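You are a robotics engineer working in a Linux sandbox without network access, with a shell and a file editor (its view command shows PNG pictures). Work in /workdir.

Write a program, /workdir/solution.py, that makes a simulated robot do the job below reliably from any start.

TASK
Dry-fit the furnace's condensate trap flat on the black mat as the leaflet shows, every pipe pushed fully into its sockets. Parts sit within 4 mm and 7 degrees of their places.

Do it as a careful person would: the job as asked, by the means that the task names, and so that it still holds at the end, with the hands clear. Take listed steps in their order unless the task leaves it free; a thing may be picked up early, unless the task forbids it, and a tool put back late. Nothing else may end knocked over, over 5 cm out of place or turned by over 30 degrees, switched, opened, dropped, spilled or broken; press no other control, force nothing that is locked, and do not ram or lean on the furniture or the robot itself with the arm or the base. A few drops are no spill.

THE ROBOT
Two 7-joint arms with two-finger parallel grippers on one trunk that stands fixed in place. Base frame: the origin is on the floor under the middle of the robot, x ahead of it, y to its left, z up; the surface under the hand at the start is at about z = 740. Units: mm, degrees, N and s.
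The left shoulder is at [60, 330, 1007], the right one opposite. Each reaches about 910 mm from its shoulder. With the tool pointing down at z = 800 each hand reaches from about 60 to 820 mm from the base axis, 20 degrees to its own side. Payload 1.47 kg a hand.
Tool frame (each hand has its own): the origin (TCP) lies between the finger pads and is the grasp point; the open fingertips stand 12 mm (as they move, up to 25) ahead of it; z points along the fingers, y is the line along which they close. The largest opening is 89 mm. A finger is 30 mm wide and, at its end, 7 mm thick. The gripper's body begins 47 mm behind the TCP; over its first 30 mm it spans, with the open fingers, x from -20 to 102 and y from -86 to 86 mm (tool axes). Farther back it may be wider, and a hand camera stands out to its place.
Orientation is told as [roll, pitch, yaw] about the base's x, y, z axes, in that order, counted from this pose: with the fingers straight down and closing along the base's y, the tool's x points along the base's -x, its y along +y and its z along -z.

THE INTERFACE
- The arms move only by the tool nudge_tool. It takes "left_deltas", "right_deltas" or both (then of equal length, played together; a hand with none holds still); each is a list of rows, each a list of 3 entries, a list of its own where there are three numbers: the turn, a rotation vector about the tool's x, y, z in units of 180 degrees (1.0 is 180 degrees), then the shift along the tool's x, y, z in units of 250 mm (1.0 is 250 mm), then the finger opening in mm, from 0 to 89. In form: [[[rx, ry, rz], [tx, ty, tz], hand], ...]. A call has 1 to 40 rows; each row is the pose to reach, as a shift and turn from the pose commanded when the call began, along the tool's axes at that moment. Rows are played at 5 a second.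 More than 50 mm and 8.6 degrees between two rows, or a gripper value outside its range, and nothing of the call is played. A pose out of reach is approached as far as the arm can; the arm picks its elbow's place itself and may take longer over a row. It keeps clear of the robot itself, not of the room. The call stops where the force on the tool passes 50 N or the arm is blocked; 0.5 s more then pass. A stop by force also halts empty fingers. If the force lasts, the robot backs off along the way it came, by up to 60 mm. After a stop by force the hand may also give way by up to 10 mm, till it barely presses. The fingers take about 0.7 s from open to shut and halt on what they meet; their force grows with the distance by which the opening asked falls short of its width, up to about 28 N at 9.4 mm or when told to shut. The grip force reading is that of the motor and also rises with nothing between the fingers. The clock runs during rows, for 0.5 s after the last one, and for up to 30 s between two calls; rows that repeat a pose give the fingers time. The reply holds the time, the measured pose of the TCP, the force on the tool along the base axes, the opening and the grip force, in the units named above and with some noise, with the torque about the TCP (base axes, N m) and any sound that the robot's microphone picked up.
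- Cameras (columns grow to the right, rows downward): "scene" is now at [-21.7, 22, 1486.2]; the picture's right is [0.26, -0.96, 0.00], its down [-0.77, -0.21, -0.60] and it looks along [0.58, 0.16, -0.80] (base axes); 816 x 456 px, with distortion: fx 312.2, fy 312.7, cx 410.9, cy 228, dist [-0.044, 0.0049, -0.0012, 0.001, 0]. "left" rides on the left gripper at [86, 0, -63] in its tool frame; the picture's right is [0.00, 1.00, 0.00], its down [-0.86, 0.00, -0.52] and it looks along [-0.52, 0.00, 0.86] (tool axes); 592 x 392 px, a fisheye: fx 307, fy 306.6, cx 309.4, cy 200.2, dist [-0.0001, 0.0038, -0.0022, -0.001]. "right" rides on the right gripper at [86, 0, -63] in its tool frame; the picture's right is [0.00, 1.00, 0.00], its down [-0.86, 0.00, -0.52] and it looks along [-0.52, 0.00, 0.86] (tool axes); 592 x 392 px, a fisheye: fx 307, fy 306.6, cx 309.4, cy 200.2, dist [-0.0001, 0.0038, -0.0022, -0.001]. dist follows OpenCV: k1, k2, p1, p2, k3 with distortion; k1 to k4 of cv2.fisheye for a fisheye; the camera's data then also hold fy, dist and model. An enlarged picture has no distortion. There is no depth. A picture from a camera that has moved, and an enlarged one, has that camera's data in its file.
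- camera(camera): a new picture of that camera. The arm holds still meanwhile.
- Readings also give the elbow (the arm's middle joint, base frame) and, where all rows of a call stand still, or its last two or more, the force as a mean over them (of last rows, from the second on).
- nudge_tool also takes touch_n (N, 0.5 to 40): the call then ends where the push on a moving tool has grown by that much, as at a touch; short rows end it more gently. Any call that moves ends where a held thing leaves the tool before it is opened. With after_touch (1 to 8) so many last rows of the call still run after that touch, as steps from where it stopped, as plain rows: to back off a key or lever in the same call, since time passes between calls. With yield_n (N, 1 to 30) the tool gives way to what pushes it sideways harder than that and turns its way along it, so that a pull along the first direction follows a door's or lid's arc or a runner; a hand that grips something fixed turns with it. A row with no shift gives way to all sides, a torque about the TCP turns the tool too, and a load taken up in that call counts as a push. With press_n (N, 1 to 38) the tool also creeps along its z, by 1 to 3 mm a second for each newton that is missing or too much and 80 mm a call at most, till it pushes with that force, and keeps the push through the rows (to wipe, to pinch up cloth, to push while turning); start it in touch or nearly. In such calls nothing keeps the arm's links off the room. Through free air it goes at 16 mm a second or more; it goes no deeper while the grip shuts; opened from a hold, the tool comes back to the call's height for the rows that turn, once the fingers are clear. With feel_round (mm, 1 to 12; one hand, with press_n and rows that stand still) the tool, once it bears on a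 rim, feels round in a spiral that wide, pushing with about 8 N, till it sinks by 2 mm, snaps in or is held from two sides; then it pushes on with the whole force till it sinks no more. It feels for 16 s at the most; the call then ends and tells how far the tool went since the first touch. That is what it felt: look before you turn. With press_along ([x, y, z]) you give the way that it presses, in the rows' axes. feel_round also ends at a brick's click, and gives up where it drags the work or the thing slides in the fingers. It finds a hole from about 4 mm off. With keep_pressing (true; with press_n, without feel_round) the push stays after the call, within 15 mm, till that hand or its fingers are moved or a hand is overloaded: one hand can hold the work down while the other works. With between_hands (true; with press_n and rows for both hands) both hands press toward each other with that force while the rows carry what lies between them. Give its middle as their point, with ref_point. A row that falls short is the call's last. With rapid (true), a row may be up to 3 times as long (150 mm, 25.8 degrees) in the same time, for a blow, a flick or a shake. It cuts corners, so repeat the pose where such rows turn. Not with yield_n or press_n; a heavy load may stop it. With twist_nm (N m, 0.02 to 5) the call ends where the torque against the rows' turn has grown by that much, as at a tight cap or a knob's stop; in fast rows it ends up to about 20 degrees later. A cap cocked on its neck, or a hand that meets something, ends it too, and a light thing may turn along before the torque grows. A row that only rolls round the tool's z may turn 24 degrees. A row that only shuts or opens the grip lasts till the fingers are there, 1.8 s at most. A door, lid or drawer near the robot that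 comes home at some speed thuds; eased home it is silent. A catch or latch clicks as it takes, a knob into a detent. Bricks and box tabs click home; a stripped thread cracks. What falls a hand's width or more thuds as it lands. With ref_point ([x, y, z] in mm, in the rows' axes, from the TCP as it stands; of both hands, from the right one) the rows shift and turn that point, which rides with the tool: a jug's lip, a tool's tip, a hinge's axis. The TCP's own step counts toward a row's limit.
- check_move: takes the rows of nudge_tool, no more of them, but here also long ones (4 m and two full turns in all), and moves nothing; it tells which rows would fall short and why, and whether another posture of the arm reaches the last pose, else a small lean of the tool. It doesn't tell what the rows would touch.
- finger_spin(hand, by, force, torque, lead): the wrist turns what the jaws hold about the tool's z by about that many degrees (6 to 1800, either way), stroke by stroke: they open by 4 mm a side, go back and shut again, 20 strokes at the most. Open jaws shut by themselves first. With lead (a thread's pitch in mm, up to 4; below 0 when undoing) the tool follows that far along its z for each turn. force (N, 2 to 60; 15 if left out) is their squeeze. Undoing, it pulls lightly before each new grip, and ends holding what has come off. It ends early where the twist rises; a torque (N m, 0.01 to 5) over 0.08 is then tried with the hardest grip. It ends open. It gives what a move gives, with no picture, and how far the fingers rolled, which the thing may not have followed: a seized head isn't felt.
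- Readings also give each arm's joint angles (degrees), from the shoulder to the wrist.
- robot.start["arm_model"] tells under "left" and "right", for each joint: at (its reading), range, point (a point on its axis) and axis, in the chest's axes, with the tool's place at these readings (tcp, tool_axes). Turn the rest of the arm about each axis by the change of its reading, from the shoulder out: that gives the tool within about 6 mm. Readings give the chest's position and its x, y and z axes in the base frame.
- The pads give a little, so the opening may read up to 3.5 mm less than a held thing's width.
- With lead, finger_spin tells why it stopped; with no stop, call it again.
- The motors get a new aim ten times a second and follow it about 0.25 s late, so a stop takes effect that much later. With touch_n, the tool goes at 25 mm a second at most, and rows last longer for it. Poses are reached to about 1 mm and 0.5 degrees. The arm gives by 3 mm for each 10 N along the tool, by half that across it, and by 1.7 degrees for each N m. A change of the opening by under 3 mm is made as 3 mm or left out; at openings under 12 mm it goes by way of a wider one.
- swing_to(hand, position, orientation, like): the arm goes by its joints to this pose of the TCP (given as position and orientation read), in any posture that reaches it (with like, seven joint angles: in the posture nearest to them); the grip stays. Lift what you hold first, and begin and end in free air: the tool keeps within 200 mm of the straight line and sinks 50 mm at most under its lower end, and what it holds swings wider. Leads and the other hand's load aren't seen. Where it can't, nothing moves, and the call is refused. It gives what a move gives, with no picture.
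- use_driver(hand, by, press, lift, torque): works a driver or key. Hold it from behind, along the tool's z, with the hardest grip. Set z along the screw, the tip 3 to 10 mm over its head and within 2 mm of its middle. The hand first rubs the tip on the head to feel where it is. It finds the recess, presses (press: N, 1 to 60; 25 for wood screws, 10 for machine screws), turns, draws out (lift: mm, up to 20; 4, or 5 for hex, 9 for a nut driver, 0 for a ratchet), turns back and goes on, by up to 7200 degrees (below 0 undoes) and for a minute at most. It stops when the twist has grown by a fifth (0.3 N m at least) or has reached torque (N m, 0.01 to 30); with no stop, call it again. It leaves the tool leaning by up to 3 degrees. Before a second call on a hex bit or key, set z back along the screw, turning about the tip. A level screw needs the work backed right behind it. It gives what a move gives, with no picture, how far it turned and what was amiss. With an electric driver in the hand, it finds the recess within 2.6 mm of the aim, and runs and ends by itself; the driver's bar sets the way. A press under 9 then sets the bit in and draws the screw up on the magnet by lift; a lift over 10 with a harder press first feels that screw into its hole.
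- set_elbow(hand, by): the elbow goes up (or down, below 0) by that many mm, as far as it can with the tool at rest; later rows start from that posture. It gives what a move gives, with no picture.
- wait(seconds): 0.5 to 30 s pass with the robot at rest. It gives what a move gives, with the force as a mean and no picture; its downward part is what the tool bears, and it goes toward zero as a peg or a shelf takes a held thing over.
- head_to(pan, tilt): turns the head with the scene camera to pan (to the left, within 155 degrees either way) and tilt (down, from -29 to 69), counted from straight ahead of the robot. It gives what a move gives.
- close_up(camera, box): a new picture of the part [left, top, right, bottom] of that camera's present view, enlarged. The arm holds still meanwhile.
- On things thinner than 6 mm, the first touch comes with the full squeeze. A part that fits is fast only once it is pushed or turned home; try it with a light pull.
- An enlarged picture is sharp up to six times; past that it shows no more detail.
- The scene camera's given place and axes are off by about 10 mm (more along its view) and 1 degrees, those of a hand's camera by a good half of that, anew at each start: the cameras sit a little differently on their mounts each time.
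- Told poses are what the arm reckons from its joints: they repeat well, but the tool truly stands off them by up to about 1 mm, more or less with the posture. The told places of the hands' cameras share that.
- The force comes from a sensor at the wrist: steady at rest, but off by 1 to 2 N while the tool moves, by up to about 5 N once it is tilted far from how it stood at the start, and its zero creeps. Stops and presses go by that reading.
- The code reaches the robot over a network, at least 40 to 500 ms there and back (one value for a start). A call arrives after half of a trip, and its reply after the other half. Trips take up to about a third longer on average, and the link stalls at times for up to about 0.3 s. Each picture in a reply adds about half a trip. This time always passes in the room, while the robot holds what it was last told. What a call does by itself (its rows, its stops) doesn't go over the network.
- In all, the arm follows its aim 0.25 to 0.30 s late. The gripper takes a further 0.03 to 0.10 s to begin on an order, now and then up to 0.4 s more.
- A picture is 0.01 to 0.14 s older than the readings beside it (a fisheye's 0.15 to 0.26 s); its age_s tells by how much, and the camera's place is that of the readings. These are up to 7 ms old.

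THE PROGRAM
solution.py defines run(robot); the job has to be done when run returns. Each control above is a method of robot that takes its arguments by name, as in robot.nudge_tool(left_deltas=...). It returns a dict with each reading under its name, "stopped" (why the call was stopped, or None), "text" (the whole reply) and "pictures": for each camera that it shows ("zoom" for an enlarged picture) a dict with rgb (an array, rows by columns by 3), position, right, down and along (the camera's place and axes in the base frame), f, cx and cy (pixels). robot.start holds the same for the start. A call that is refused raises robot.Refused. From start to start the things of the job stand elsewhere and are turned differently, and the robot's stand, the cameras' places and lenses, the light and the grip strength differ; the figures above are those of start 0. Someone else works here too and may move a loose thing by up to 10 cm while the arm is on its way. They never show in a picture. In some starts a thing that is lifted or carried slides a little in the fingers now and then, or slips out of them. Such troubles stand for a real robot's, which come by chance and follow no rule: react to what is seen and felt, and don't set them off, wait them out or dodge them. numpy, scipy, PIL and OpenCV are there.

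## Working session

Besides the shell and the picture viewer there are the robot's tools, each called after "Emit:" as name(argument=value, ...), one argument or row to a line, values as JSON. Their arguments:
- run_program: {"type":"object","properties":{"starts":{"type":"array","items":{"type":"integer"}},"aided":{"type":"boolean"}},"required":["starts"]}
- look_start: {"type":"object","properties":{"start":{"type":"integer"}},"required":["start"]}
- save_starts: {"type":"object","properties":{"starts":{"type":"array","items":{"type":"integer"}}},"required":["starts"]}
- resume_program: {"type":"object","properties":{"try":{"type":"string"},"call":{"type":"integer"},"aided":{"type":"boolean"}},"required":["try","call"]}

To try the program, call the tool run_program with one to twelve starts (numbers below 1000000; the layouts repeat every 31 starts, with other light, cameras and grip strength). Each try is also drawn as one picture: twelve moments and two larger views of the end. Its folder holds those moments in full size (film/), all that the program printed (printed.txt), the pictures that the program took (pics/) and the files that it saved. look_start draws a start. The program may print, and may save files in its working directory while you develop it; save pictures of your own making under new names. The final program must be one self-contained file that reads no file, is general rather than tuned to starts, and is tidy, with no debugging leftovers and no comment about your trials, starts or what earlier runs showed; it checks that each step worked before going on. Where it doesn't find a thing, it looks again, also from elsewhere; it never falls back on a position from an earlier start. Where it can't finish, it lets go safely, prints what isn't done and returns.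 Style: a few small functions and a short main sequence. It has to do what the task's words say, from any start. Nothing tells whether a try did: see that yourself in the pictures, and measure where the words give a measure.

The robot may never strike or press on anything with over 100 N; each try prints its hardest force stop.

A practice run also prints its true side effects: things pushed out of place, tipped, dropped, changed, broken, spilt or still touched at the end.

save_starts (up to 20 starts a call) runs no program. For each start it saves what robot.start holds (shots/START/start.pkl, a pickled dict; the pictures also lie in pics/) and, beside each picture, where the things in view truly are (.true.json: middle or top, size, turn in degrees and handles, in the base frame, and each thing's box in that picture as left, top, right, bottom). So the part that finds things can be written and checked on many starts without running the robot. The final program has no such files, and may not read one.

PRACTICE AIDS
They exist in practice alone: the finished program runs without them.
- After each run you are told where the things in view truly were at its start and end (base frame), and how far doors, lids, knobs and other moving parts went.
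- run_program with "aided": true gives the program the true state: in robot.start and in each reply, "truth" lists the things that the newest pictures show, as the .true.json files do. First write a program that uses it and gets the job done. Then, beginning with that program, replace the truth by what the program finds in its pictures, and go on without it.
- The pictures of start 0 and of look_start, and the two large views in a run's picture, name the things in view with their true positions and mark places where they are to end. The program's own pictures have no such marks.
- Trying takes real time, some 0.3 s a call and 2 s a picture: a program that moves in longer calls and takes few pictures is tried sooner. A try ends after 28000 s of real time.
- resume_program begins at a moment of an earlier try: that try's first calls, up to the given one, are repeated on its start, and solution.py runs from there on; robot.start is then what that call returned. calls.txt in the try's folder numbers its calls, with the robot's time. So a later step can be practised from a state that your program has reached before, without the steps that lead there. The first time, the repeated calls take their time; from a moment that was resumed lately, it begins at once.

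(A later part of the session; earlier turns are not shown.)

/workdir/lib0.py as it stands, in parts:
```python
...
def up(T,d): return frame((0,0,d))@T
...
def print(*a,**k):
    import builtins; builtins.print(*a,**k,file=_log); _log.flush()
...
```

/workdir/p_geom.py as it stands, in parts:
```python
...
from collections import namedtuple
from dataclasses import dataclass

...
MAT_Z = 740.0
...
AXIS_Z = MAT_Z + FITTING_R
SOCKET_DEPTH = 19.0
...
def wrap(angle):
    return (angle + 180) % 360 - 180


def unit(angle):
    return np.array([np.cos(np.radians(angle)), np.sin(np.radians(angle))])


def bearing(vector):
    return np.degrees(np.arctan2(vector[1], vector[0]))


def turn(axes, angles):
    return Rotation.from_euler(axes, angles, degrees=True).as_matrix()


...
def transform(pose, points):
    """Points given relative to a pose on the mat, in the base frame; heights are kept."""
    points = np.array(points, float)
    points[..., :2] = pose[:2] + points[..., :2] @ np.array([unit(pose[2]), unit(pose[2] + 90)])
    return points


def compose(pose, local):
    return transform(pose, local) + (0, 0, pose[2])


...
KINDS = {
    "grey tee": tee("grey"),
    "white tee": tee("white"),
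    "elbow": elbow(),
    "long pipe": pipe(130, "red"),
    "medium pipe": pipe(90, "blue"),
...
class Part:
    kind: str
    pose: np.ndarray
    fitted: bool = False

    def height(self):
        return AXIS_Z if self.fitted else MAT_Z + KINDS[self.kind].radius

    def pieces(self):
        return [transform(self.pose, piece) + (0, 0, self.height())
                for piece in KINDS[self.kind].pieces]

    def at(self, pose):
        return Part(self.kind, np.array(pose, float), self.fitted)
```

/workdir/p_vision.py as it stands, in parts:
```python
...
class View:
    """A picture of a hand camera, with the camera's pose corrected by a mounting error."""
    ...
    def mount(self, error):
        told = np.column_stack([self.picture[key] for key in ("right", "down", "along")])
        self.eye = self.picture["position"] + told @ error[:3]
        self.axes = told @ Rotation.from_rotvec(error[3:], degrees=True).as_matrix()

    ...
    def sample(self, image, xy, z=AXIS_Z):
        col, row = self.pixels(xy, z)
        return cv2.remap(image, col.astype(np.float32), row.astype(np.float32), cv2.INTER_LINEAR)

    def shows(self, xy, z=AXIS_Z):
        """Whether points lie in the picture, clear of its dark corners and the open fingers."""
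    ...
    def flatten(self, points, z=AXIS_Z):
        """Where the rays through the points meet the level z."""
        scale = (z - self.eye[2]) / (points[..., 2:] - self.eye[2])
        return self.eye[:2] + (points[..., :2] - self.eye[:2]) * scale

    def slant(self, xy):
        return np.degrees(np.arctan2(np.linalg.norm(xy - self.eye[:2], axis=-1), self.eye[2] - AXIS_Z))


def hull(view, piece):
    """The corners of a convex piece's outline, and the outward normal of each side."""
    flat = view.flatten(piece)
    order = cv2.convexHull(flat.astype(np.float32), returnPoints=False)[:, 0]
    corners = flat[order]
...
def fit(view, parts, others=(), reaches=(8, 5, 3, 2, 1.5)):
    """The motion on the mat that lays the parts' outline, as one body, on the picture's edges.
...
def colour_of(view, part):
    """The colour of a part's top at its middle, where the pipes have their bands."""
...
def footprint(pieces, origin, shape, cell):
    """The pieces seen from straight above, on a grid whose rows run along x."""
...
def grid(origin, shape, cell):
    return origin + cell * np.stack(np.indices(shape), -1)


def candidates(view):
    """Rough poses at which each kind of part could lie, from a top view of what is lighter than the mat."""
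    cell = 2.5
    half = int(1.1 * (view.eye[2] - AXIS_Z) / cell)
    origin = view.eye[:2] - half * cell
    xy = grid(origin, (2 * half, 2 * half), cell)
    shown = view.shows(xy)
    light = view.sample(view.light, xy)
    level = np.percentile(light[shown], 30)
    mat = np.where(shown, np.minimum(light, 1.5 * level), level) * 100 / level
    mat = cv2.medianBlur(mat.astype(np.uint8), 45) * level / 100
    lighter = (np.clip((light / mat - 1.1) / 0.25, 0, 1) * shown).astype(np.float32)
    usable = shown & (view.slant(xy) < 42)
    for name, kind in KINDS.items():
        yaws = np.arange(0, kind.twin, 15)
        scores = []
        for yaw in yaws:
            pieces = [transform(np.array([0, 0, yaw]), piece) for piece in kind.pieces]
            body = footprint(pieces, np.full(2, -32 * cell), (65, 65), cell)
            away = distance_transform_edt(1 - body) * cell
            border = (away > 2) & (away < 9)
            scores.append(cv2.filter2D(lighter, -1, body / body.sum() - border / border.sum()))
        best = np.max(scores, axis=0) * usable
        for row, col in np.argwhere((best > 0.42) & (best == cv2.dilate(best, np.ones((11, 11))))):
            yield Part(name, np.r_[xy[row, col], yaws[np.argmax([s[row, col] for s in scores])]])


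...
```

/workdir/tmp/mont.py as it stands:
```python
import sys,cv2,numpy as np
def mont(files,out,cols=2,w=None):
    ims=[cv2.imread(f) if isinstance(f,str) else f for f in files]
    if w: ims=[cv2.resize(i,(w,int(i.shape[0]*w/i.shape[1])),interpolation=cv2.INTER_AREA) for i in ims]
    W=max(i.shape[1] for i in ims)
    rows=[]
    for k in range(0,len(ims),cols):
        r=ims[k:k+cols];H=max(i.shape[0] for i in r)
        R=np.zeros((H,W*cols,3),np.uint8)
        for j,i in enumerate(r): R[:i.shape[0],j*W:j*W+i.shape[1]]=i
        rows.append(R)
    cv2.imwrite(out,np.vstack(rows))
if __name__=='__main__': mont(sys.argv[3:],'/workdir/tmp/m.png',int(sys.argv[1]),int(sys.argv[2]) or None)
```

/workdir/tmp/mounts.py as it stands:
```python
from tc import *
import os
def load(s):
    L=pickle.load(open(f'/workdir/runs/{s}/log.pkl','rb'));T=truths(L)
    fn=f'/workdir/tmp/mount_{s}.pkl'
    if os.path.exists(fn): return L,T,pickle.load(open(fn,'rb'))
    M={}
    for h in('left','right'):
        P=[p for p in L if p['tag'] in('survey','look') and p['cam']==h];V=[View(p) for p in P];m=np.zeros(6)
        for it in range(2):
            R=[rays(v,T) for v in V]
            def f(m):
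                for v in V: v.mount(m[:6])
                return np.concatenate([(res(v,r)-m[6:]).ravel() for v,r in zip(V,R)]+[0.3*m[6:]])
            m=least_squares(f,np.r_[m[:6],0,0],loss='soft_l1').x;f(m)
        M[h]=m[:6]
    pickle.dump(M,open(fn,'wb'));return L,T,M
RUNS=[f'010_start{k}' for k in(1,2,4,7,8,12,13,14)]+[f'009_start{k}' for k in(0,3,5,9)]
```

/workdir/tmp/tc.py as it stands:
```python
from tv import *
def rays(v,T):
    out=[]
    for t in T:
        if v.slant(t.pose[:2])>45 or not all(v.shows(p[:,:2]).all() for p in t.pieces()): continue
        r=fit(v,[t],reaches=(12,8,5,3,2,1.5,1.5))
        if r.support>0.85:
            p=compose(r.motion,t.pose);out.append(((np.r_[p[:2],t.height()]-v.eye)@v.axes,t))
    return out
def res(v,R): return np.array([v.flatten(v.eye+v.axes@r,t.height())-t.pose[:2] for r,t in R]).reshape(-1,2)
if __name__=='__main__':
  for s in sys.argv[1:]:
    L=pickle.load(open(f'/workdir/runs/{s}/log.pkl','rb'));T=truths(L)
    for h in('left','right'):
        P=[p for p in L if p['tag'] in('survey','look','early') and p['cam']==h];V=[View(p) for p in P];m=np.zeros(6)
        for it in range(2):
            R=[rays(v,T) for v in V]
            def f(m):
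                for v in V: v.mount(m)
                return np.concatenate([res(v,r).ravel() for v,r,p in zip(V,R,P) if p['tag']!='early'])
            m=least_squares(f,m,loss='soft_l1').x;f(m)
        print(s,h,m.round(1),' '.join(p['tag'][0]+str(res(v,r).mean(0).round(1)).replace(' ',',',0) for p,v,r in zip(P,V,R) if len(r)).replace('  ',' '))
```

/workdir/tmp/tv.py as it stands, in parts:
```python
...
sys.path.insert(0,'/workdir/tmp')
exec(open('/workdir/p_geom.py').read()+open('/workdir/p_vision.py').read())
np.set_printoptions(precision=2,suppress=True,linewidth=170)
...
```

```bash
cd /workdir/tmp; cat > mos.py <<'E'
from mounts import *
from mont import mont
ims=[]
xy=grid(np.array([100,-750.]),(190,300),5)
for s in sys.argv[1:]:
    L,T,M=load(s);S=[]
    for p in L:
        if p['tag']!='survey': continue
        v=View(p,M[p['cam']]);im=v.sample(v.rgb,xy,MAT_Z);im[~v.shows(xy,MAT_Z)]=np.nan;S.append(im)
    im=np.nan_to_num(np.nanmedian(S,axis=0),nan=255).astype(np.uint8)[::-1,::-1,::-1]
    im=cv2.resize(im,None,fx=1.5,fy=1.5).copy();cv2.putText(im,s,(2,14),0,0.5,(0,0,255),1);ims.append(im)
mont(ims,'m.png',3)
E
python3 mos.py 010_start{1,2,4,7,8,12,13,14} 009_start5 2>/dev/null
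```

```text
(no output)
```

View /workdir/tmp/m.png

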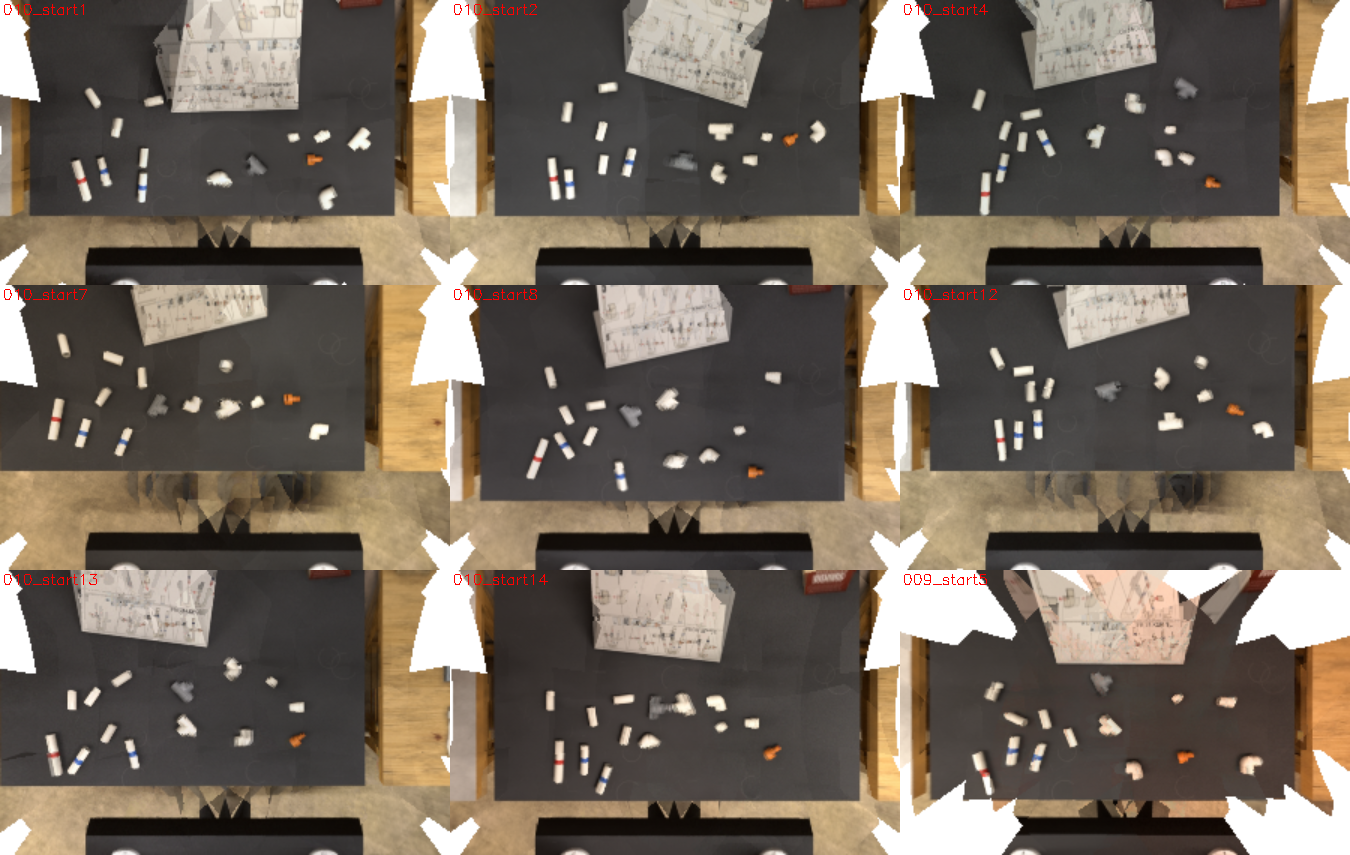

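```bash
cd /workdir
python3 - <<'E'
s=open('p_vision.py').read()
a=s.index('def candidates(view):')
s=s[:a]+'''def top_view(view, cell=2.5):
    """A grid on the mat under the camera, and how clearly each cell is lighter than the mat."""
    half = int(1.1 * (view.eye[2] - AXIS_Z) / cell)
    xy = grid(view.eye[:2] - half * cell, (2 * half, 2 * half), cell)
    shown = view.shows(xy)
    light = view.sample(view.light, xy)
    level = np.percentile(light[shown], 30)
    mat = np.where(shown, np.minimum(light, 1.5 * level), level) * 100 / level
    mat = cv2.medianBlur(mat.astype(np.uint8), 45) * level / 100
    return xy, (np.clip((light / mat - 1.1) / 0.25, 0, 1) * shown).astype(np.float32)


def matches(top, pieces, yaws, cell=2.5):
    """Rough poses at which a shape lies on what is lighter than the mat."""
    xy, lighter = top
    half = int((np.linalg.norm(np.vstack(pieces)[:, :2], axis=1).max() + 12) / cell)
    scores = []
    for yaw in yaws:
        turned = [transform(np.array([0, 0, yaw]), piece) for piece in pieces]
        body = footprint(turned, np.full(2, -half * cell), (2 * half + 1,) * 2, cell)
        away = distance_transform_edt(1 - body) * cell
        border = (away > 2) & (away < 9)
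        scores.append(cv2.filter2D(lighter, -1, body / body.sum() - border / border.sum()))
    best, which = np.max(scores, axis=0), np.argmax(scores, axis=0)
    peaks = np.argwhere((best > 0.36) & (best == cv2.dilate(best, np.ones((11, 11)))))
    return [np.r_[xy[row, col], yaws[which[row, col]]] for row, col in peaks]


def overlap(first, second):
    if np.linalg.norm(first.pose[:2] - second.pose[:2]) > 130:
        return False
    origin = first.pose[:2] - 80
    one, other = (footprint(part.pieces(), origin, (80, 80), 2) for part in (first, second))
    return np.sum(one & other) * 4 > 160


def disjoint(parts, taken=()):
    """Those of the parts, best first, that lie neither on a better one nor on a taken one."""
    chosen = []
    for part in sorted(parts, key=lambda part: -part.merit):
        if not any(overlap(part, other) for other in [*taken, *chosen]):
            chosen.append(part)
    return chosen


def refine(view, part, others=()):
    """The part laid on the picture's edges; its merit is the outline on an edge less twice the rest."""
    result = fit(view, [part], others)
    placed = part.at(compose(result.motion, part.pose))
    placed.support, placed.merit = result.support, result.length * (3 * result.support - 2) + 30
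    return placed


def detect(view, known=()):
    """The loose parts that a picture shows whole."""
    top, found = top_view(view), []
    for name, kind in KINDS.items():
        for pose in matches(top, kind.pieces, np.arange(0, kind.twin, 15)):
            if not view.holds(Part(name, pose), 39) or not disjoint([Part(name, pose)], known):
                continue
            for flip in {"cap": (0, 45, 90, 135), "adapter": (0, 180)}.get(name, (0,)):
                part = refine(view, Part(name, pose + (0, 0, flip)), known)
                if part.support > 0.62 and view.holds(part, 37) and colour_of(view, part) == kind.colour:
                    found.append(part)
    return disjoint(found)


def faces_open_end(view, cap):
    """Whether the cap's end toward the camera is its mouth: a bore is lit below and dark above."""
    end = 12 * np.sign((view.eye[:2] - cap.pose[:2]) @ unit(cap.pose[2]))

    def brightness(heights):
        spots = transform(cap.pose, [(end, y, AXIS_Z + z) for y in (-4, 0, 4) for z in heights])
        return np.median(view.sample(view.light, view.flatten(spots)[None]))

    return brightness((-10, -8, -6)) / brightness((2, 4, 6))


def calibrate(views):
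    """The camera's mounting error that makes the views agree on where the parts are."""
    tracks = []
    for view in views:
        for part in (part for part in detect(view) if part.support > 0.85):
            ray = (np.r_[part.pose[:2], part.height()] - view.eye) @ view.axes
            same = [track for first, track in tracks if first.kind == part.kind
                    and np.linalg.norm(first.pose[:2] - part.pose[:2]) < 36]
            if same:
                same[0].append((view, ray, part.height()))
            else:
                tracks.append((part, [(view, ray, part.height())]))

    def disagreement(error):
        for view in views:
            view.mount(error)
        misfit = [0.3 * error / (5, 5, 8, 0.5, 0.5, 0.5)]
        for _, track in tracks:
            spots = np.array([view.flatten(view.eye + view.axes @ ray, z) for view, ray, z in track])
            misfit.append((spots - spots.mean(0)).ravel())
        return np.concatenate(misfit)

    error = least_squares(disagreement, np.zeros(6), loss="soft_l1", f_scale=0.5).x
    disagreement(error)
    return error


'''
s=s.replace('''self.eye[2] - AXIS_Z))

''','''self.eye[2] - AXIS_Z))

    def holds(self, part, slant):
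        """Whether the picture shows the whole part, from no more than this slant."""
        return self.slant(part.pose[:2]) < slant and self.shows(self.flatten(np.vstack(part.pieces()))).all()

''',1)
open('p_vision.py','w').write(s)
g=open('p_geom.py').read()
g=g.replace("    fitted: bool = False\n","    fitted: bool = False\n    support: float = 0.0\n    merit: float = 0.0\n")
open('p_geom.py','w').write(g)
E
cd tmp; cat > td.py <<'E'
from mounts import *
from multiprocessing import Pool
def one(s):
    L,T,M=load(s);out=[];S=[];t0=time.time()
    for h in('left','right'):
        V=[View(p) for p in L if p['tag']=='survey' and p['cam']==h];m=calibrate(V)
        for v in V: S+=detect(v)
        E=[]
        for p in L:
            if p['tag']=='look' and p['cam']==h:
                v=View(p,m)
                for part in detect(v):
                    t,e=err(part,T)
                    if t.kind==part.kind: E.append(e[:2])
                    else: out.append(f'LOOK {part.kind}/{t.kind}')
            if p['tag'][:3]=='cap' and p['cam']==h:
                v=View(p,m);c=[t for t in T if t.kind=='cap'][0]
                out.append(p['tag']+str([round(float(faces_open_end(v,refine(v,c.at(c.pose+(0,0,f))))),2) for f in(0,180)]))
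        d=m-M[h];E=np.array(E).reshape(-1,2)
        out.append(f'{h} dm{d[:3].round(1)}{d[3:].round(2)} look err {E.mean(0).round(1)}+-{E.std(0).round(1)}')
    D=disjoint(S);got=[]
    for part in D:
        t,e=err(part,T)
        if part.kind=='cap': e[2]=(e[2]+90)%180-90
        if t.kind!=part.kind or np.abs(e[:2]).max()>4 or abs(e[2])>8: out.append(f'BAD {part.kind}/{t.kind} {part.pose.round(0)} e{e.round(0)} s{part.support:.2f}')
        else: got.append(t)
    return f'{s} {time.time()-t0:.0f}s '+'; '.join(out)+' MISS '+str([t.kind for t in T if t not in got])
if __name__=='__main__':
    for txt in Pool(2).map(one,RUNS[:8]): print(txt)
E
export OMP_NUM_THREADS=1; python3 td.py 2>&1 | grep -v Warn
```

```text
010_start1 30s left dm[-0.6 -0.4  0.5][-0.05  0.11 -0.02] look err [0.1 0.1]+-[0.3 0.2]; cap0[0.85, 0.89]; cap180[2.3, 1.53]; right dm[ 0.7 -0.3  0.3][-0.05 -0.09 -0.03] look err [-0.6 -0.4]+-[0.2 0.2]; BAD adapter/cap [ 695. -232.   85.] e[107.  -0.  65.] s0.66 MISS []
010_start2 31s left dm[ 0.5  0.  -0.2][-0.02 -0.06 -0.02] look err [-0.1 -0.2]+-[0.2 0.2]; LOOK cap/white tee; cap0[0.85, 0.89]; cap180[2.41, 1.29]; right dm[ 0.1 -0.2  0. ][-0.03 -0.02 -0.06] look err [0.4 0.7]+-[0.1 0.2] MISS []
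010_start4 31s LOOK short pipe/medium pipe; left dm[ 1.5  1.3 -0.2][ 0.18 -0.22 -0.09] look err [ 1.2 -1.4]+-[0.  0.4]; LOOK cap/adapter; cap180[2.4, 1.45]; right dm[-1.4  0.6  0. ][0.09 0.23 0.08] look err [0.4 1.1]+-[0.9 0.3] MISS []
010_start7 29s LOOK cap/elbow; left dm[ 0.2  1.4 -1.1][ 0.18 -0.03  0.  ] look err [ 1.  -0.6]+-[0.6 0.2]; cap180[1.09, 1.03]; right dm[-0.   0.8 -0.3][ 0.13 -0.   -0.02] look err [-0.3 -0.1]+-[0.2 0.3] MISS []
010_start8 28s left dm[ 0.7  1.3 -0.4][ 0.19 -0.09 -0.05] look err [ 0.3 -0.6]+-[0.3 0.4]; cap0[0.84, 0.91]; cap180[1.95, 1.59]; right dm[ 0.7  0.7 -0. ][ 0.11 -0.08 -0.08] look err [-1.7  0.5]+-[0.3 0.2] MISS []
010_start12 29s left dm[-0.6 -0.7 -0.5][-0.13  0.07  0.05] look err [-0.4 -0.6]+-[0.2 0.1]; cap180[1.26, 1.6]; right dm[ 0.5  0.8 -0.6][ 0.1  -0.08 -0.01] look err [0.6 0.1]+-[0.2 0.3] MISS []
010_start13 30s left dm[66.   3.4  2.7][ 0.9  -9.6  -2.72] look err [28.2 -3.3]+-[3.  0.9]; cap180[1.18, 1.15]; right dm[-2.6  5.  -0.1][0.74 0.37 0.39] look err [0.9 2.2]+-[0.4 0.4]; BAD long pipe/long pipe [422. 570.   8.] e[-16.  10.  -3.] s0.90; BAD white tee/white tee [528. 124. 135.] e[-2. -4.  1.] s0.95; BAD medium pipe/medium pipe [394. 486. 148.] e[-26.   6.   2.] s0.94; BAD short pipe/short pipe [501. 378. 154.] e[-5. -3.  4.] s1.00; BAD medium pipe/medium pipe [421. 310.  12.] e[-21.   3.  -2.] s0.91; BAD short pipe/short pipe [619. 437. 147.] e[-4. -0.  2.] s0.98; BAD short pipe/short pipe [683. 335. 125.] e[ 2. -6.  2.] s0.94; BAD cap/cap [ 670. -161.  434.] e[ -0.   1. -72.] s1.00 MISS ['long pipe', 'short pipe', 'medium pipe', 'white tee', 'medium pipe', 'short pipe', 'cap', 'short pipe']
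010_start14 32s left dm[0.3 0.6 0.5][ 0.09 -0.05  0.04] look err [0.7 0.1]+-[0.3 0.2]; cap0[0.87, 0.91]; cap180[2.05, 1.43]; right dm[ 0.  -1.7 -0.6][-0.25  0.02 -0.11] look err [-0.5 -1.4]+-[0.4 0.3] MISS []
```

```bash
cd /workdir; python3 - <<'E'
s=open('p_vision.py').read()
a=s.index('def calibrate(views):')
s=s[:a]+'''def calibrate(views):
    """The camera's mounting error that makes the views agree on where the parts are."""
    seen = [(view, part) for view in views for part in detect(view) if part.support > 0.85]
    rays = [(np.r_[part.pose[:2], part.height()] - view.eye) @ view.axes for view, part in seen]
    kinds = np.array([part.kind for _, part in seen])
    alike = np.triu(kinds[:, None] == kinds, 1)

    def offsets(error):
        for view in views:
            view.mount(error)
        spots = np.array([view.flatten(view.eye + view.axes @ ray, part.height())
                          for (view, part), ray in zip(seen, rays)]).reshape(-1, 2)
        return spots[:, None] - spots

    def misfit(error, pairs, scale):
        apart = offsets(error)[pairs].ravel()
        return np.r_[apart / (1 + (apart / scale) ** 2) ** 0.25, 0.6 * error / (5, 5, 8, 0.5, 0.5, 0.5)]

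    error = np.zeros(6)
    for gate, scale in ((45, 3), (12, 1), (3, 0.7)):
        pairs = alike & (np.linalg.norm(offsets(error), axis=2) < gate)
        error = least_squares(misfit, error, args=(pairs, scale)).x
    offsets(error)
    return error


'''
s=s.replace("return brightness((-10, -8, -6)) / brightness((2, 4, 6))","return brightness((-10, -8, -6)) > brightness((2, 4, 6))")
open('p_vision.py','w').write(s)
E
cat > p_arm.py <<'E'
# ---------------------------------------------------------------- the hands
# A hand's pose is an array (x, y, z, heading, lean). The heading points to the camera's side,
# and a positive lean tips the gripper's body that way.

DOWN = np.diag([-1.0, 1.0, -1.0])
CAMERA = np.array([86.0, 0.0, -63.0])
FINGER_HALF_WIDTH, FINGER_THICKNESS = 15.0, 13.0
BODY = np.array([(x, y * side, z) for side in (1, -1) for x, y, z in (
    (-15, 30, 25), (15, 30, 25), (-20, 86, -47), (20, 86, -47), (110, 25, -47), (115, 25, -90),
    (-57, 40, -93), (-45, 45, -250), (45, 45, -250))], float)


class Trouble(Exception):
    """A step did not go as planned."""


def tool_axes(pose):
    return turn("z", pose[3] - 180) @ DOWN @ turn("y", -pose[4])


def tool_points(pose, points):
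    return pose[:3] + points @ tool_axes(pose).T


def raised(pose, height):
    return pose + (0, 0, height, 0, 0)


def shifted(pose, offset):
    return pose + np.r_[offset, 0, 0, 0]


def low_pose(spot, height, heading, lean, opening, gap=2.0):
    """The pose with the fingertips just over the mat and the fingers' middle through a point."""
    tip = np.interp(opening, [26, 33, 45, 53, 60, 70, 89], [25.5, 25, 23.8, 22.6, 21.4, 19.2, 12.5])
    tilt = np.radians(lean)
    z = MAT_Z + gap + tip * np.cos(tilt) + FINGER_HALF_WIDTH * abs(np.sin(tilt))
    return np.r_[spot + unit(heading) * (z - height) * np.tan(tilt), z, heading, lean]


def camera_pose(eye, heading, lean):
    pose = np.r_[eye, heading, lean]
    pose[:3] -= tool_axes(pose) @ CAMERA
    return pose


class Hand:
    def __init__(self, robot, readings, name):
        self.robot, self.readings, self.name = robot, readings, name
        self.side = 1 if name == "left" else -1
        self.shoulder = np.array([60.0, 330.0 * self.side, 1007.0])
        self.rest = np.array([380.0, 420.0 * self.side, 1000.0, 0.0, 0.0])
        self.opening = 89.0
        self.mounting = np.zeros(6)

    def read(self, name):
        return np.array(self.readings[f"{self.name}_{name}"], float)

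    def axes(self):
        return turn("xyz", self.read("orientation")) @ DOWN

    def pose(self):
        axes = self.axes()
        return np.r_[self.read("position"), bearing(axes[:, 1]) + 90, bearing(-axes[2, ::-2])]

    def twist(self, pose):
        """The wrist's turn from pointing the camera away from the shoulder."""
        return wrap(pose[3] - bearing(pose[:2] - self.shoulder[:2]))

    def slack(self, pose):
        """How much farther the arm could stretch."""
        wrist = tool_points(pose, np.array([0, 0, -247.0])) - self.shoulder
        return 648 - np.hypot(np.linalg.norm(wrist[:2]) - 76, wrist[2])

    def between(self, start, goal, step=45):
        """Poses on the straight way, with the wrist turning the way that does not wind it up."""
        change = goal - start
        swing = bearing(goal[:2] - self.shoulder[:2]) - bearing(start[:2] - self.shoulder[:2])
        change[3] = self.twist(goal) - self.twist(start) + swing
        count = int(max(np.linalg.norm(change[:3]) / step, np.hypot(*change[3:]) / 7.5)) + 1
        return [start + change * k / count for k in range(1, count + 1)]

    def play(self, rows, **options):
        rows = [[list(map(float, spin)), list(map(float, shift)), float(self.opening)] for spin, shift in rows]
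        self.readings.update(self.robot.nudge_tool(**{f"{self.name}_deltas": rows}, **options))
        if self.readings["stopped"] and "touch_n" not in options:
            raise Trouble(f"the {self.name} hand was stopped: {self.readings['stopped']}")

    def move(self, *goals, opening=None, step=45, settle=0, **options):
        self.opening = self.opening if opening is None else opening
        path = [self.pose()]
        for goal in goals:
            path += self.between(path[-1], goal, step)
        path = path[1:] + path[-1:] * settle
        for first in range(0, len(path), 40):
            position, axes = self.read("position"), self.axes()
            self.play([(Rotation.from_matrix(axes.T @ tool_axes(pose)).as_rotvec() / np.pi,
                        (pose[:3] - position) @ axes / 250) for pose in path[first:first + 40]], **options)
        if "touch_n" not in options and np.linalg.norm(self.read("position") - goals[-1][:3]) > 12:
            raise Trouble(f"the {self.name} hand did not reach its goal")

    def trim(self, goal):
        """Take out what is left between the hand and its goal."""
        for _ in range(3):
            error = self.pose() - goal
            if np.linalg.norm(error[:3]) < 0.5 and abs(wrap(error[3])) < 0.4:
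                return
            self.move(goal, settle=2)

    def shift(self, offset, settle=2):
        """Move on from the commanded pose, so that a push that is already there is kept."""
        count = int(np.linalg.norm(offset) / 5) + 1
        steps = [min(k / count, 1) for k in range(1, count + 1 + settle)]
        self.play([(np.zeros(3), share * offset @ self.axes() / 250) for share in steps])

    def set_opening(self, opening):
        self.opening = opening
        self.shift(np.zeros(3), settle=1)

    def holds(self, width):
        return abs(self.read("opening") - width + 1) < 4.5 and self.read("gripper_force") > 8

    def swing_to_rest(self):
        self.readings.update(self.robot.swing_to(
            hand=self.name, position=self.rest[:3].tolist(), orientation=[0, 0, 180],
            like=[-15, -15, 0, 115, 0, 80, 0]))

    def picture(self):
        return View(self.robot.camera(camera=self.name)["pictures"][self.name], self.mounting)


E
python3 - <<'E'
exec(open('p_geom.py').read()+open('p_vision.py').read()+open('p_arm.py').read())
p=np.array([1,2,3,37.,12.]);A=tool_axes(p);o=Rotation.from_matrix(A@DOWN).as_euler('xyz',degrees=True)
h=Hand(None,{'left_position':[1,2,3],'left_orientation':o},'left');print(h.pose(),Rotation.from_matrix(tool_axes(h.rest)@DOWN).as_euler('xyz',degrees=True))
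E
cd tmp; sed -i 's/round(float(faces_open_end(v,refine(v,c.at(c.pose+(0,0,f))))),2)/bool(faces_open_end(v,refine(v,c.at(c.pose+(0,0,f)))))/; s/for txt in Pool(2).map(one,RUNS\[:8\])/for txt in Pool(2).map(one,[RUNS[i] for i in(2,4,6,7)])/' td.py; OMP_NUM_THREADS=1 python3 td.py | cut -c1-330
```

```text
[ 1.  2.  3. 37. 12.] [   0.    0. -180.]
010_start4 27s LOOK short pipe/medium pipe; left dm[ 1.5  1.4 -0.3][ 0.2  -0.23 -0.09] look err [ 1.2 -1.5]+-[0.  0.4]; LOOK cap/adapter; cap180[True, True]; right dm[-1.4  0.6  0. ][0.09 0.24 0.08] look err [0.5 1.1]+-[0.9 0.3] MISS []
010_start8 26s left dm[-0.3  1.1 -0.4][0.15 0.07 0.  ] look err [-0.1 -0.5]+-[0.3 0.4]; cap0[False, False]; cap180[True, True]; right dm[ 0.8  0.7 -0. ][ 0.11 -0.1  -0.09] look err [-1.7  0.5]+-[0.3 0.2] MISS []
010_start13 28s left dm[ 1.9  4.  -0.5][ 0.59 -0.28 -0.13] look err [ 0.4 -2.8]+-[1.2 0.5]; cap180[True, True]; right dm[-1.6  4.1  0. ][0.61 0.23 0.32] look err [0.5 1.8]+-[0.3 0.3]; BAD short pipe/elbow [803.  85.  84.] e[ 93. 124.  38.] s0.64 MISS []
010_start14 29s left dm[0.2 0.5 0.4][ 0.09 -0.03  0.04] look err [0.6 0.1]+-[0.3 0.2]; cap0[False, False]; cap180[True, True]; right dm[ 0.1 -1.8 -0.6][-0.27  0.   -0.13] look err [-0.6 -1.5]+-[0.4 0.3] MISS []
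```

```bash
cd /workdir; sed -i 's/orientation=\[0, 0, 180\]/orientation=[0, 0, -180]/' p_arm.py
cat > p_plan.py <<'E'
# ---------------------------------------------------------------- the leaflet's steps
# In the trap's frame: where each part sits, the way it is pushed, and the spot to back it at.

Step = namedtuple("Step", "kind place push backstop")
STEPS = [
    Step("grey tee", (0, 0, 90), None, None),
    Step("long pipe", (-82, 0, 0), 0, (36, 0)),
    Step("elbow", (-164, 0, -90), 0, (36, 0)),
    Step("short pipe", (-164, -47, 90), 90, (-164, 16.6)),
    Step("elbow", (-164, -94, 0), 90, (-164, 16.6)),
    Step("medium pipe", (-102, -94, 0), 180, (-180.6, -94)),
    Step("white tee", (-40, -94, -90), 180, (-180.6, -94)),
    Step("short pipe", (-40, -141, -90), 90, (-40, -77.4)),
    Step("medium pipe", (22, -94, 0), 180, (-180.6, -94)),
    Step("short pipe", (0, 47, 90), -90, (0, -16.6)),
    Step("short pipe", (47, 0, 0), 180, (-180.6, 0)),
    Step("adapter", (0, 70, 90), -90, (0, -16.6)),
    Step("cap", (70, 0, 0), 180, (-180.6, 0)),
    Step("barb", (-40, -164, -90), 90, (-40, -77.4)),
]
STAGING_GAP = SOCKET_DEPTH + 11


def seated(trap, step, gap=0.0):
    """The step's part in the trap, or drawn out of its seat by gap."""
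    back = np.r_[gap * unit(step.push or 0), 0]
    return Part(step.kind, compose(trap, step.place - back), fitted=gap < SOCKET_DEPTH)


def rear_end(trap, step, gap=0.0):
    """The point of the part's axis that is pushed on."""
    part, way = seated(trap, step, gap), unit(trap[2] + step.push)
    return part.pose[:2] + way * ((np.vstack(part.pieces())[:, :2] - part.pose[:2]) @ way).min()


# ---------------------------------------------------------------- planning

class Table:
    """A map of the mat, and of the leaflet and whatever else stands behind it."""
    ORIGIN, SHAPE, CELL = np.array([220.0, -800.0]), (340, 640), 2.5

    def __init__(self, views):
        xy = grid(self.ORIGIN, self.SHAPE, self.CELL)
        votes = np.zeros(self.SHAPE)
        for view in views:
            light, shown = view.sample(view.light, xy, MAT_Z), view.shows(xy, MAT_Z)
            level = np.percentile(light[shown & (view.slant(xy) < 35)], 35)
            votes += shown * np.where(light < 1.5 * level, 1, -1)
        mat = cv2.morphologyEx(np.uint8(votes > 0), cv2.MORPH_CLOSE, np.ones((21, 21)))
        mat = cv2.morphologyEx(np.pad(mat, 1), cv2.MORPH_OPEN, np.ones((81, 81)))[1:-1, 1:-1] > 0
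        self.near_edge = xy[np.argmax(mat[:, np.abs(xy[0, :, 1]) < 450].mean(axis=1) > 0.7), 0, 0]
        mat &= xy[..., 0] >= self.near_edge
        wall = ~mat & (xy[..., 0] > self.near_edge + 200)
        self.from_edge = distance_transform_edt(mat) * self.CELL
        self.from_wall = (distance_transform_edt(~wall) - distance_transform_edt(wall)) * self.CELL

    def read(self, image, points):
        return map_coordinates(image, ((points[:, :2] - self.ORIGIN) / self.CELL).T, order=1, mode="nearest")

    def on_mat(self, part):
        """How far the part lies inside the mat's rim."""
        return self.read(self.from_edge, np.vstack(part.pieces())).min()

    def headroom(self, pose):
        """How far a hand stays from the leaflet, which leans back."""
        points = tool_points(pose, BODY)
        return (self.read(self.from_wall, points) + 0.4 * (points[:, 2] - MAT_Z)).min()

    def room(self, parts):
        """A function that tells how far some points stay from these parts."""
        taken = footprint([piece for part in parts for piece in part.pieces()], self.ORIGIN, self.SHAPE, self.CELL)
        distances = cv2.distanceTransform(1 - taken, cv2.DIST_L2, 5) * self.CELL
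        return lambda points: self.read(distances, points).min()

    def strain(self, hand, pose):
        """A cost that grows as a pose nears the arm's limits or the leaflet, and is infinite beyond."""
        margins = np.array([hand.slack(pose) - 8, 2 * (160 - abs(hand.twist(pose))), 2 * (self.headroom(pose) - 6)])
        return np.inf if margins.min() < 0 else np.sum(np.maximum(40 - margins, 0) ** 2) / 40


def finger_points(pose, opening):
    """The outline of the fingers up to the height of the parts."""
    return tool_points(pose, np.array([(x, side * (opening / 2 + y), z) for side in (1, -1) for z in (24, -8)
                                       for x in (-15, 0, 15) for y in (0, FINGER_THICKNESS)]))


def grip_pose(part, grip, flip, lean):
    x, y, closing, width = grip
    return low_pose(transform(part.pose, (x, y)), part.height(), part.pose[2] + closing + flip, lean, width)


Carry = namedtuple("Carry", "cost hand width pick place")


def carries(table, hands, part, goal, room):
    """The ways to take a part and lay it down at a pose, best first."""
    kind, ways = KINDS[part.kind], []
    for hand, grip, flip, lean in product(hands, kind.grips, (90, -90), (0, -10, 10, -19, 19, -28)):
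        def cost(pose):
            gap = room(finger_points(pose, grip[3] + 12))
            return np.inf if gap < 1 else table.strain(hand, pose) + 3 * max(8 - gap, 0)

        pick = grip_pose(part, grip, flip, lean)
        pick_cost = cost(pick) + abs(lean) + 5 * kind.grips.index(grip)
        for twin in range(0, 360, kind.twin) if np.isfinite(pick_cost) else ():
            place = grip_pose(part.at(goal + (0, 0, twin)), grip, flip, lean)
            effort = abs(hand.twist(place) - hand.twist(pick)) / 20 - hand.slack(pick) / 30
            ways.append(Carry(pick_cost + cost(place) + effort, hand, grip[3], pick, place))
    return sorted((way for way in ways if np.isfinite(way.cost)), key=lambda way: way.cost)


def free_poses(table, part, room, near):
    """Poses on the mat with room all round the part, the nearest first."""
    spots = grid(np.array([table.near_edge + 60, -520]), (12, 36), 30).reshape(-1, 2)
    for spot in sorted(spots, key=lambda spot: np.linalg.norm(spot - near)):
        for spin in (0, 45, -45, 90, -90):
            laid = part.at(np.r_[spot, part.pose[2] + spin])
            if table.on_mat(laid) > 40 and room(np.vstack([*laid.pieces(), laid.pose])) > 30:
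                yield laid.pose


def reach_toward(pose, way):
    """How far the gripper's body stands out from the TCP along a way on the mat."""
    return ((tool_points(pose, BODY)[:, :2] - pose[:2]) @ way).max()


def stance(point, push, flip, lean, clearance):
    """Nearly shut fingers that stand just behind a point and face the way of a push."""
    behind = FINGER_HALF_WIDTH / np.cos(np.radians(lean)) + clearance
    return low_pose(point - behind * unit(push), AXIS_Z, push + flip, lean, 0)


def sliding_grip(step):
    """The grip across the part from which it is slid into its seat."""
    along = wrap(step.push - step.place[2])
    if "pipe" in step.kind:
        return (-12 * np.cos(np.radians(along)), 0, 90, 26)
    return next(grip for grip in KINDS[step.kind].grips if (grip[2] - along) % 180 == 90)


class Joint(namedtuple("Joint", "step pusher holder flip grip_lean push_lean hold_flip hold_lean")):
    """Which hand does what at a step, and how it stands."""

    def grip(self, part, trap):
        grip = sliding_grip(self.step)
        flip = self.step.push + self.flip - self.step.place[2] - grip[2]
        return grip_pose(part, grip, flip, self.grip_lean)

    def push(self, trap, clearance):
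        return stance(rear_end(trap, self.step), trap[2] + self.step.push, self.flip, self.push_lean, clearance)

    def hold(self, trap, clearance):
        backstop = transform(trap, self.step.backstop)
        return stance(backstop, trap[2] + self.step.push + 180, self.hold_flip, self.hold_lean, clearance)


def plan_joint(table, hands, trap, step):
    way = unit(trap[2] + step.push)

    def cost(joint):
        hold = joint.hold(trap, 0)
        works = [joint.grip(seated(trap, step), trap), joint.push(trap, 0)]
        apart = min((hold[:2] - pose[:2]) @ way - reach_toward(pose, way) - reach_toward(hold, -way) for pose in works)
        if apart < 8 or (works[1][1] - hold[1]) * joint.pusher.side < -60:
            return np.inf
        poses = [joint.grip(seated(trap, step, STAGING_GAP), trap), joint.push(trap, 6)]
        return (sum(table.strain(joint.pusher, pose) for pose in poses) + table.strain(joint.holder, hold)
                + max(50 - apart, 0) + abs(joint.grip_lean) + 5 * abs(joint.push_lean) + 2 * abs(joint.hold_lean))

    joints = [Joint(step, *pair, *rest) for pair in (hands, hands[::-1])
              for rest in product((180, 0), (0, 8, -8, 16), (0, 6, -6), (180, 0), (0, 9, -9))]
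    best = min(joints, key=cost)
    if np.isinf(cost(best)):
        raise Trouble("the hands cannot both get at the joint")
    return best


E
sed -i 's/^from dataclasses import dataclass/from dataclasses import dataclass\nfrom itertools import islice, product/' p_geom.py
cat > tmp/tp.py <<'E'
from mounts import *
from mont import mont
exec(open('/workdir/p_arm.py').read()+open('/workdir/p_plan.py').read())
H=[Hand(None,{},n) for n in('left','right')];ims=[]
for s in sys.argv[1:]:
    L,T,M=load(s);V=[View(p,M[p['cam']]) for p in L if p['tag']=='survey'];tb=Table(V)
    ims.append(np.dstack([np.clip(tb.from_edge*3,0,255),np.clip(tb.from_wall*2+128,0,255),footprint([q for t in T for q in t.pieces()],tb.ORIGIN,tb.SHAPE,tb.CELL)*255])[::-1,::-1].astype(np.uint8))
    trap=np.array([max(tb.near_edge+200,520),45,0]);out=[];t0=time.time()
    for st in STEPS[1:]:
        try: j=plan_joint(tb,H,trap,st);out.append(f'{j.pusher.name[0]}{j.flip}/{j.grip_lean}/{j.push_lean} h{j.hold_flip}/{j.hold_lean}')
        except Trouble: out.append('NONE')
    print(s,tb.near_edge,'%.0fs'%(time.time()-t0),' | '.join(out))
    print('   no pick:',[t.kind for t in T if not carries(tb,H,t,t.pose,tb.room([o for o in T if o is not t]))])
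mont(ims,'m.png',3,440)
E
cd tmp; python3 tp.py 010_start{1,2,4,7,12,14}
```

```text
010_start1 330.0 1s r180/8/0 h180/0 | l180/8/0 h0/0 | r180/16/0 h180/0 | r180/16/0 h180/0 | l180/16/0 h180/0 | l180/8/0 h180/0 | r180/16/0 h180/0 | l0/0/0 h180/0 | l180/16/0 h180/0 | r0/0/0 h180/0 | l180/16/0 h180/0 | r0/0/0 h180/0 | r180/16/0 h180/0
   no pick: []
010_start2 330.0 1s r180/8/0 h180/0 | l180/0/0 h180/0 | r180/16/0 h180/0 | r180/16/0 h180/0 | l180/16/0 h180/0 | l180/8/0 h180/0 | r180/16/0 h180/0 | l180/0/0 h180/0 | l180/16/0 h180/0 | l180/0/0 h180/0 | l180/16/0 h180/0 | l180/0/0 h180/0 | r180/16/0 h180/0
   no pick: []
010_start4 330.0 1s r180/8/0 h180/0 | l180/0/0 h180/0 | r180/16/0 h180/0 | r180/16/0 h180/0 | l180/16/0 h180/0 | l180/8/0 h180/0 | r180/16/0 h180/0 | l180/0/0 h180/0 | l180/16/0 h180/0 | l180/0/0 h180/0 | l180/16/0 h180/0 | l180/0/0 h180/0 | r180/16/0 h180/0
   no pick: []
010_start7 427.5 1s r180/8/0 h180/0 | r180/0/0 h180/0 | r180/16/0 h180/0 | r180/16/0 h180/0 | r180/16/0 h180/0 | r180/8/0 h180/0 | r180/16/0 h180/0 | r180/0/-6 h180/0 | l180/16/0 h180/0 | l180/-8/-6 h180/0 | l180/16/0 h180/0 | l180/-8/-6 h180/0 | r180/16/0 h180/0
   no pick: []
010_start12 430.0 1s r180/8/0 h180/0 | r180/0/0 h180/0 | r180/16/0 h180/0 | r180/16/0 h180/0 | r180/16/0 h180/0 | r180/8/0 h180/0 | r180/16/0 h180/0 | r180/0/-6 h180/0 | l180/16/0 h180/0 | l180/-8/-6 h180/0 | l180/16/0 h180/0 | l180/-8/-6 h180/0 | r180/16/0 h180/0
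   no pick: []
010_start14 280.0 1s l180/8/0 h180/0 | l180/0/0 h180/0 | r180/16/0 h180/0 | r180/16/0 h180/0 | l180/16/0 h180/0 | l180/8/0 h180/0 | r180/16/0 h180/0 | l180/0/0 h180/0 | l180/16/0 h180/0 | l180/0/0 h180/0 | l180/16/0 h180/0 | l180/0/0 h180/0 | r180/16/0 h180/0
   no pick: []
```

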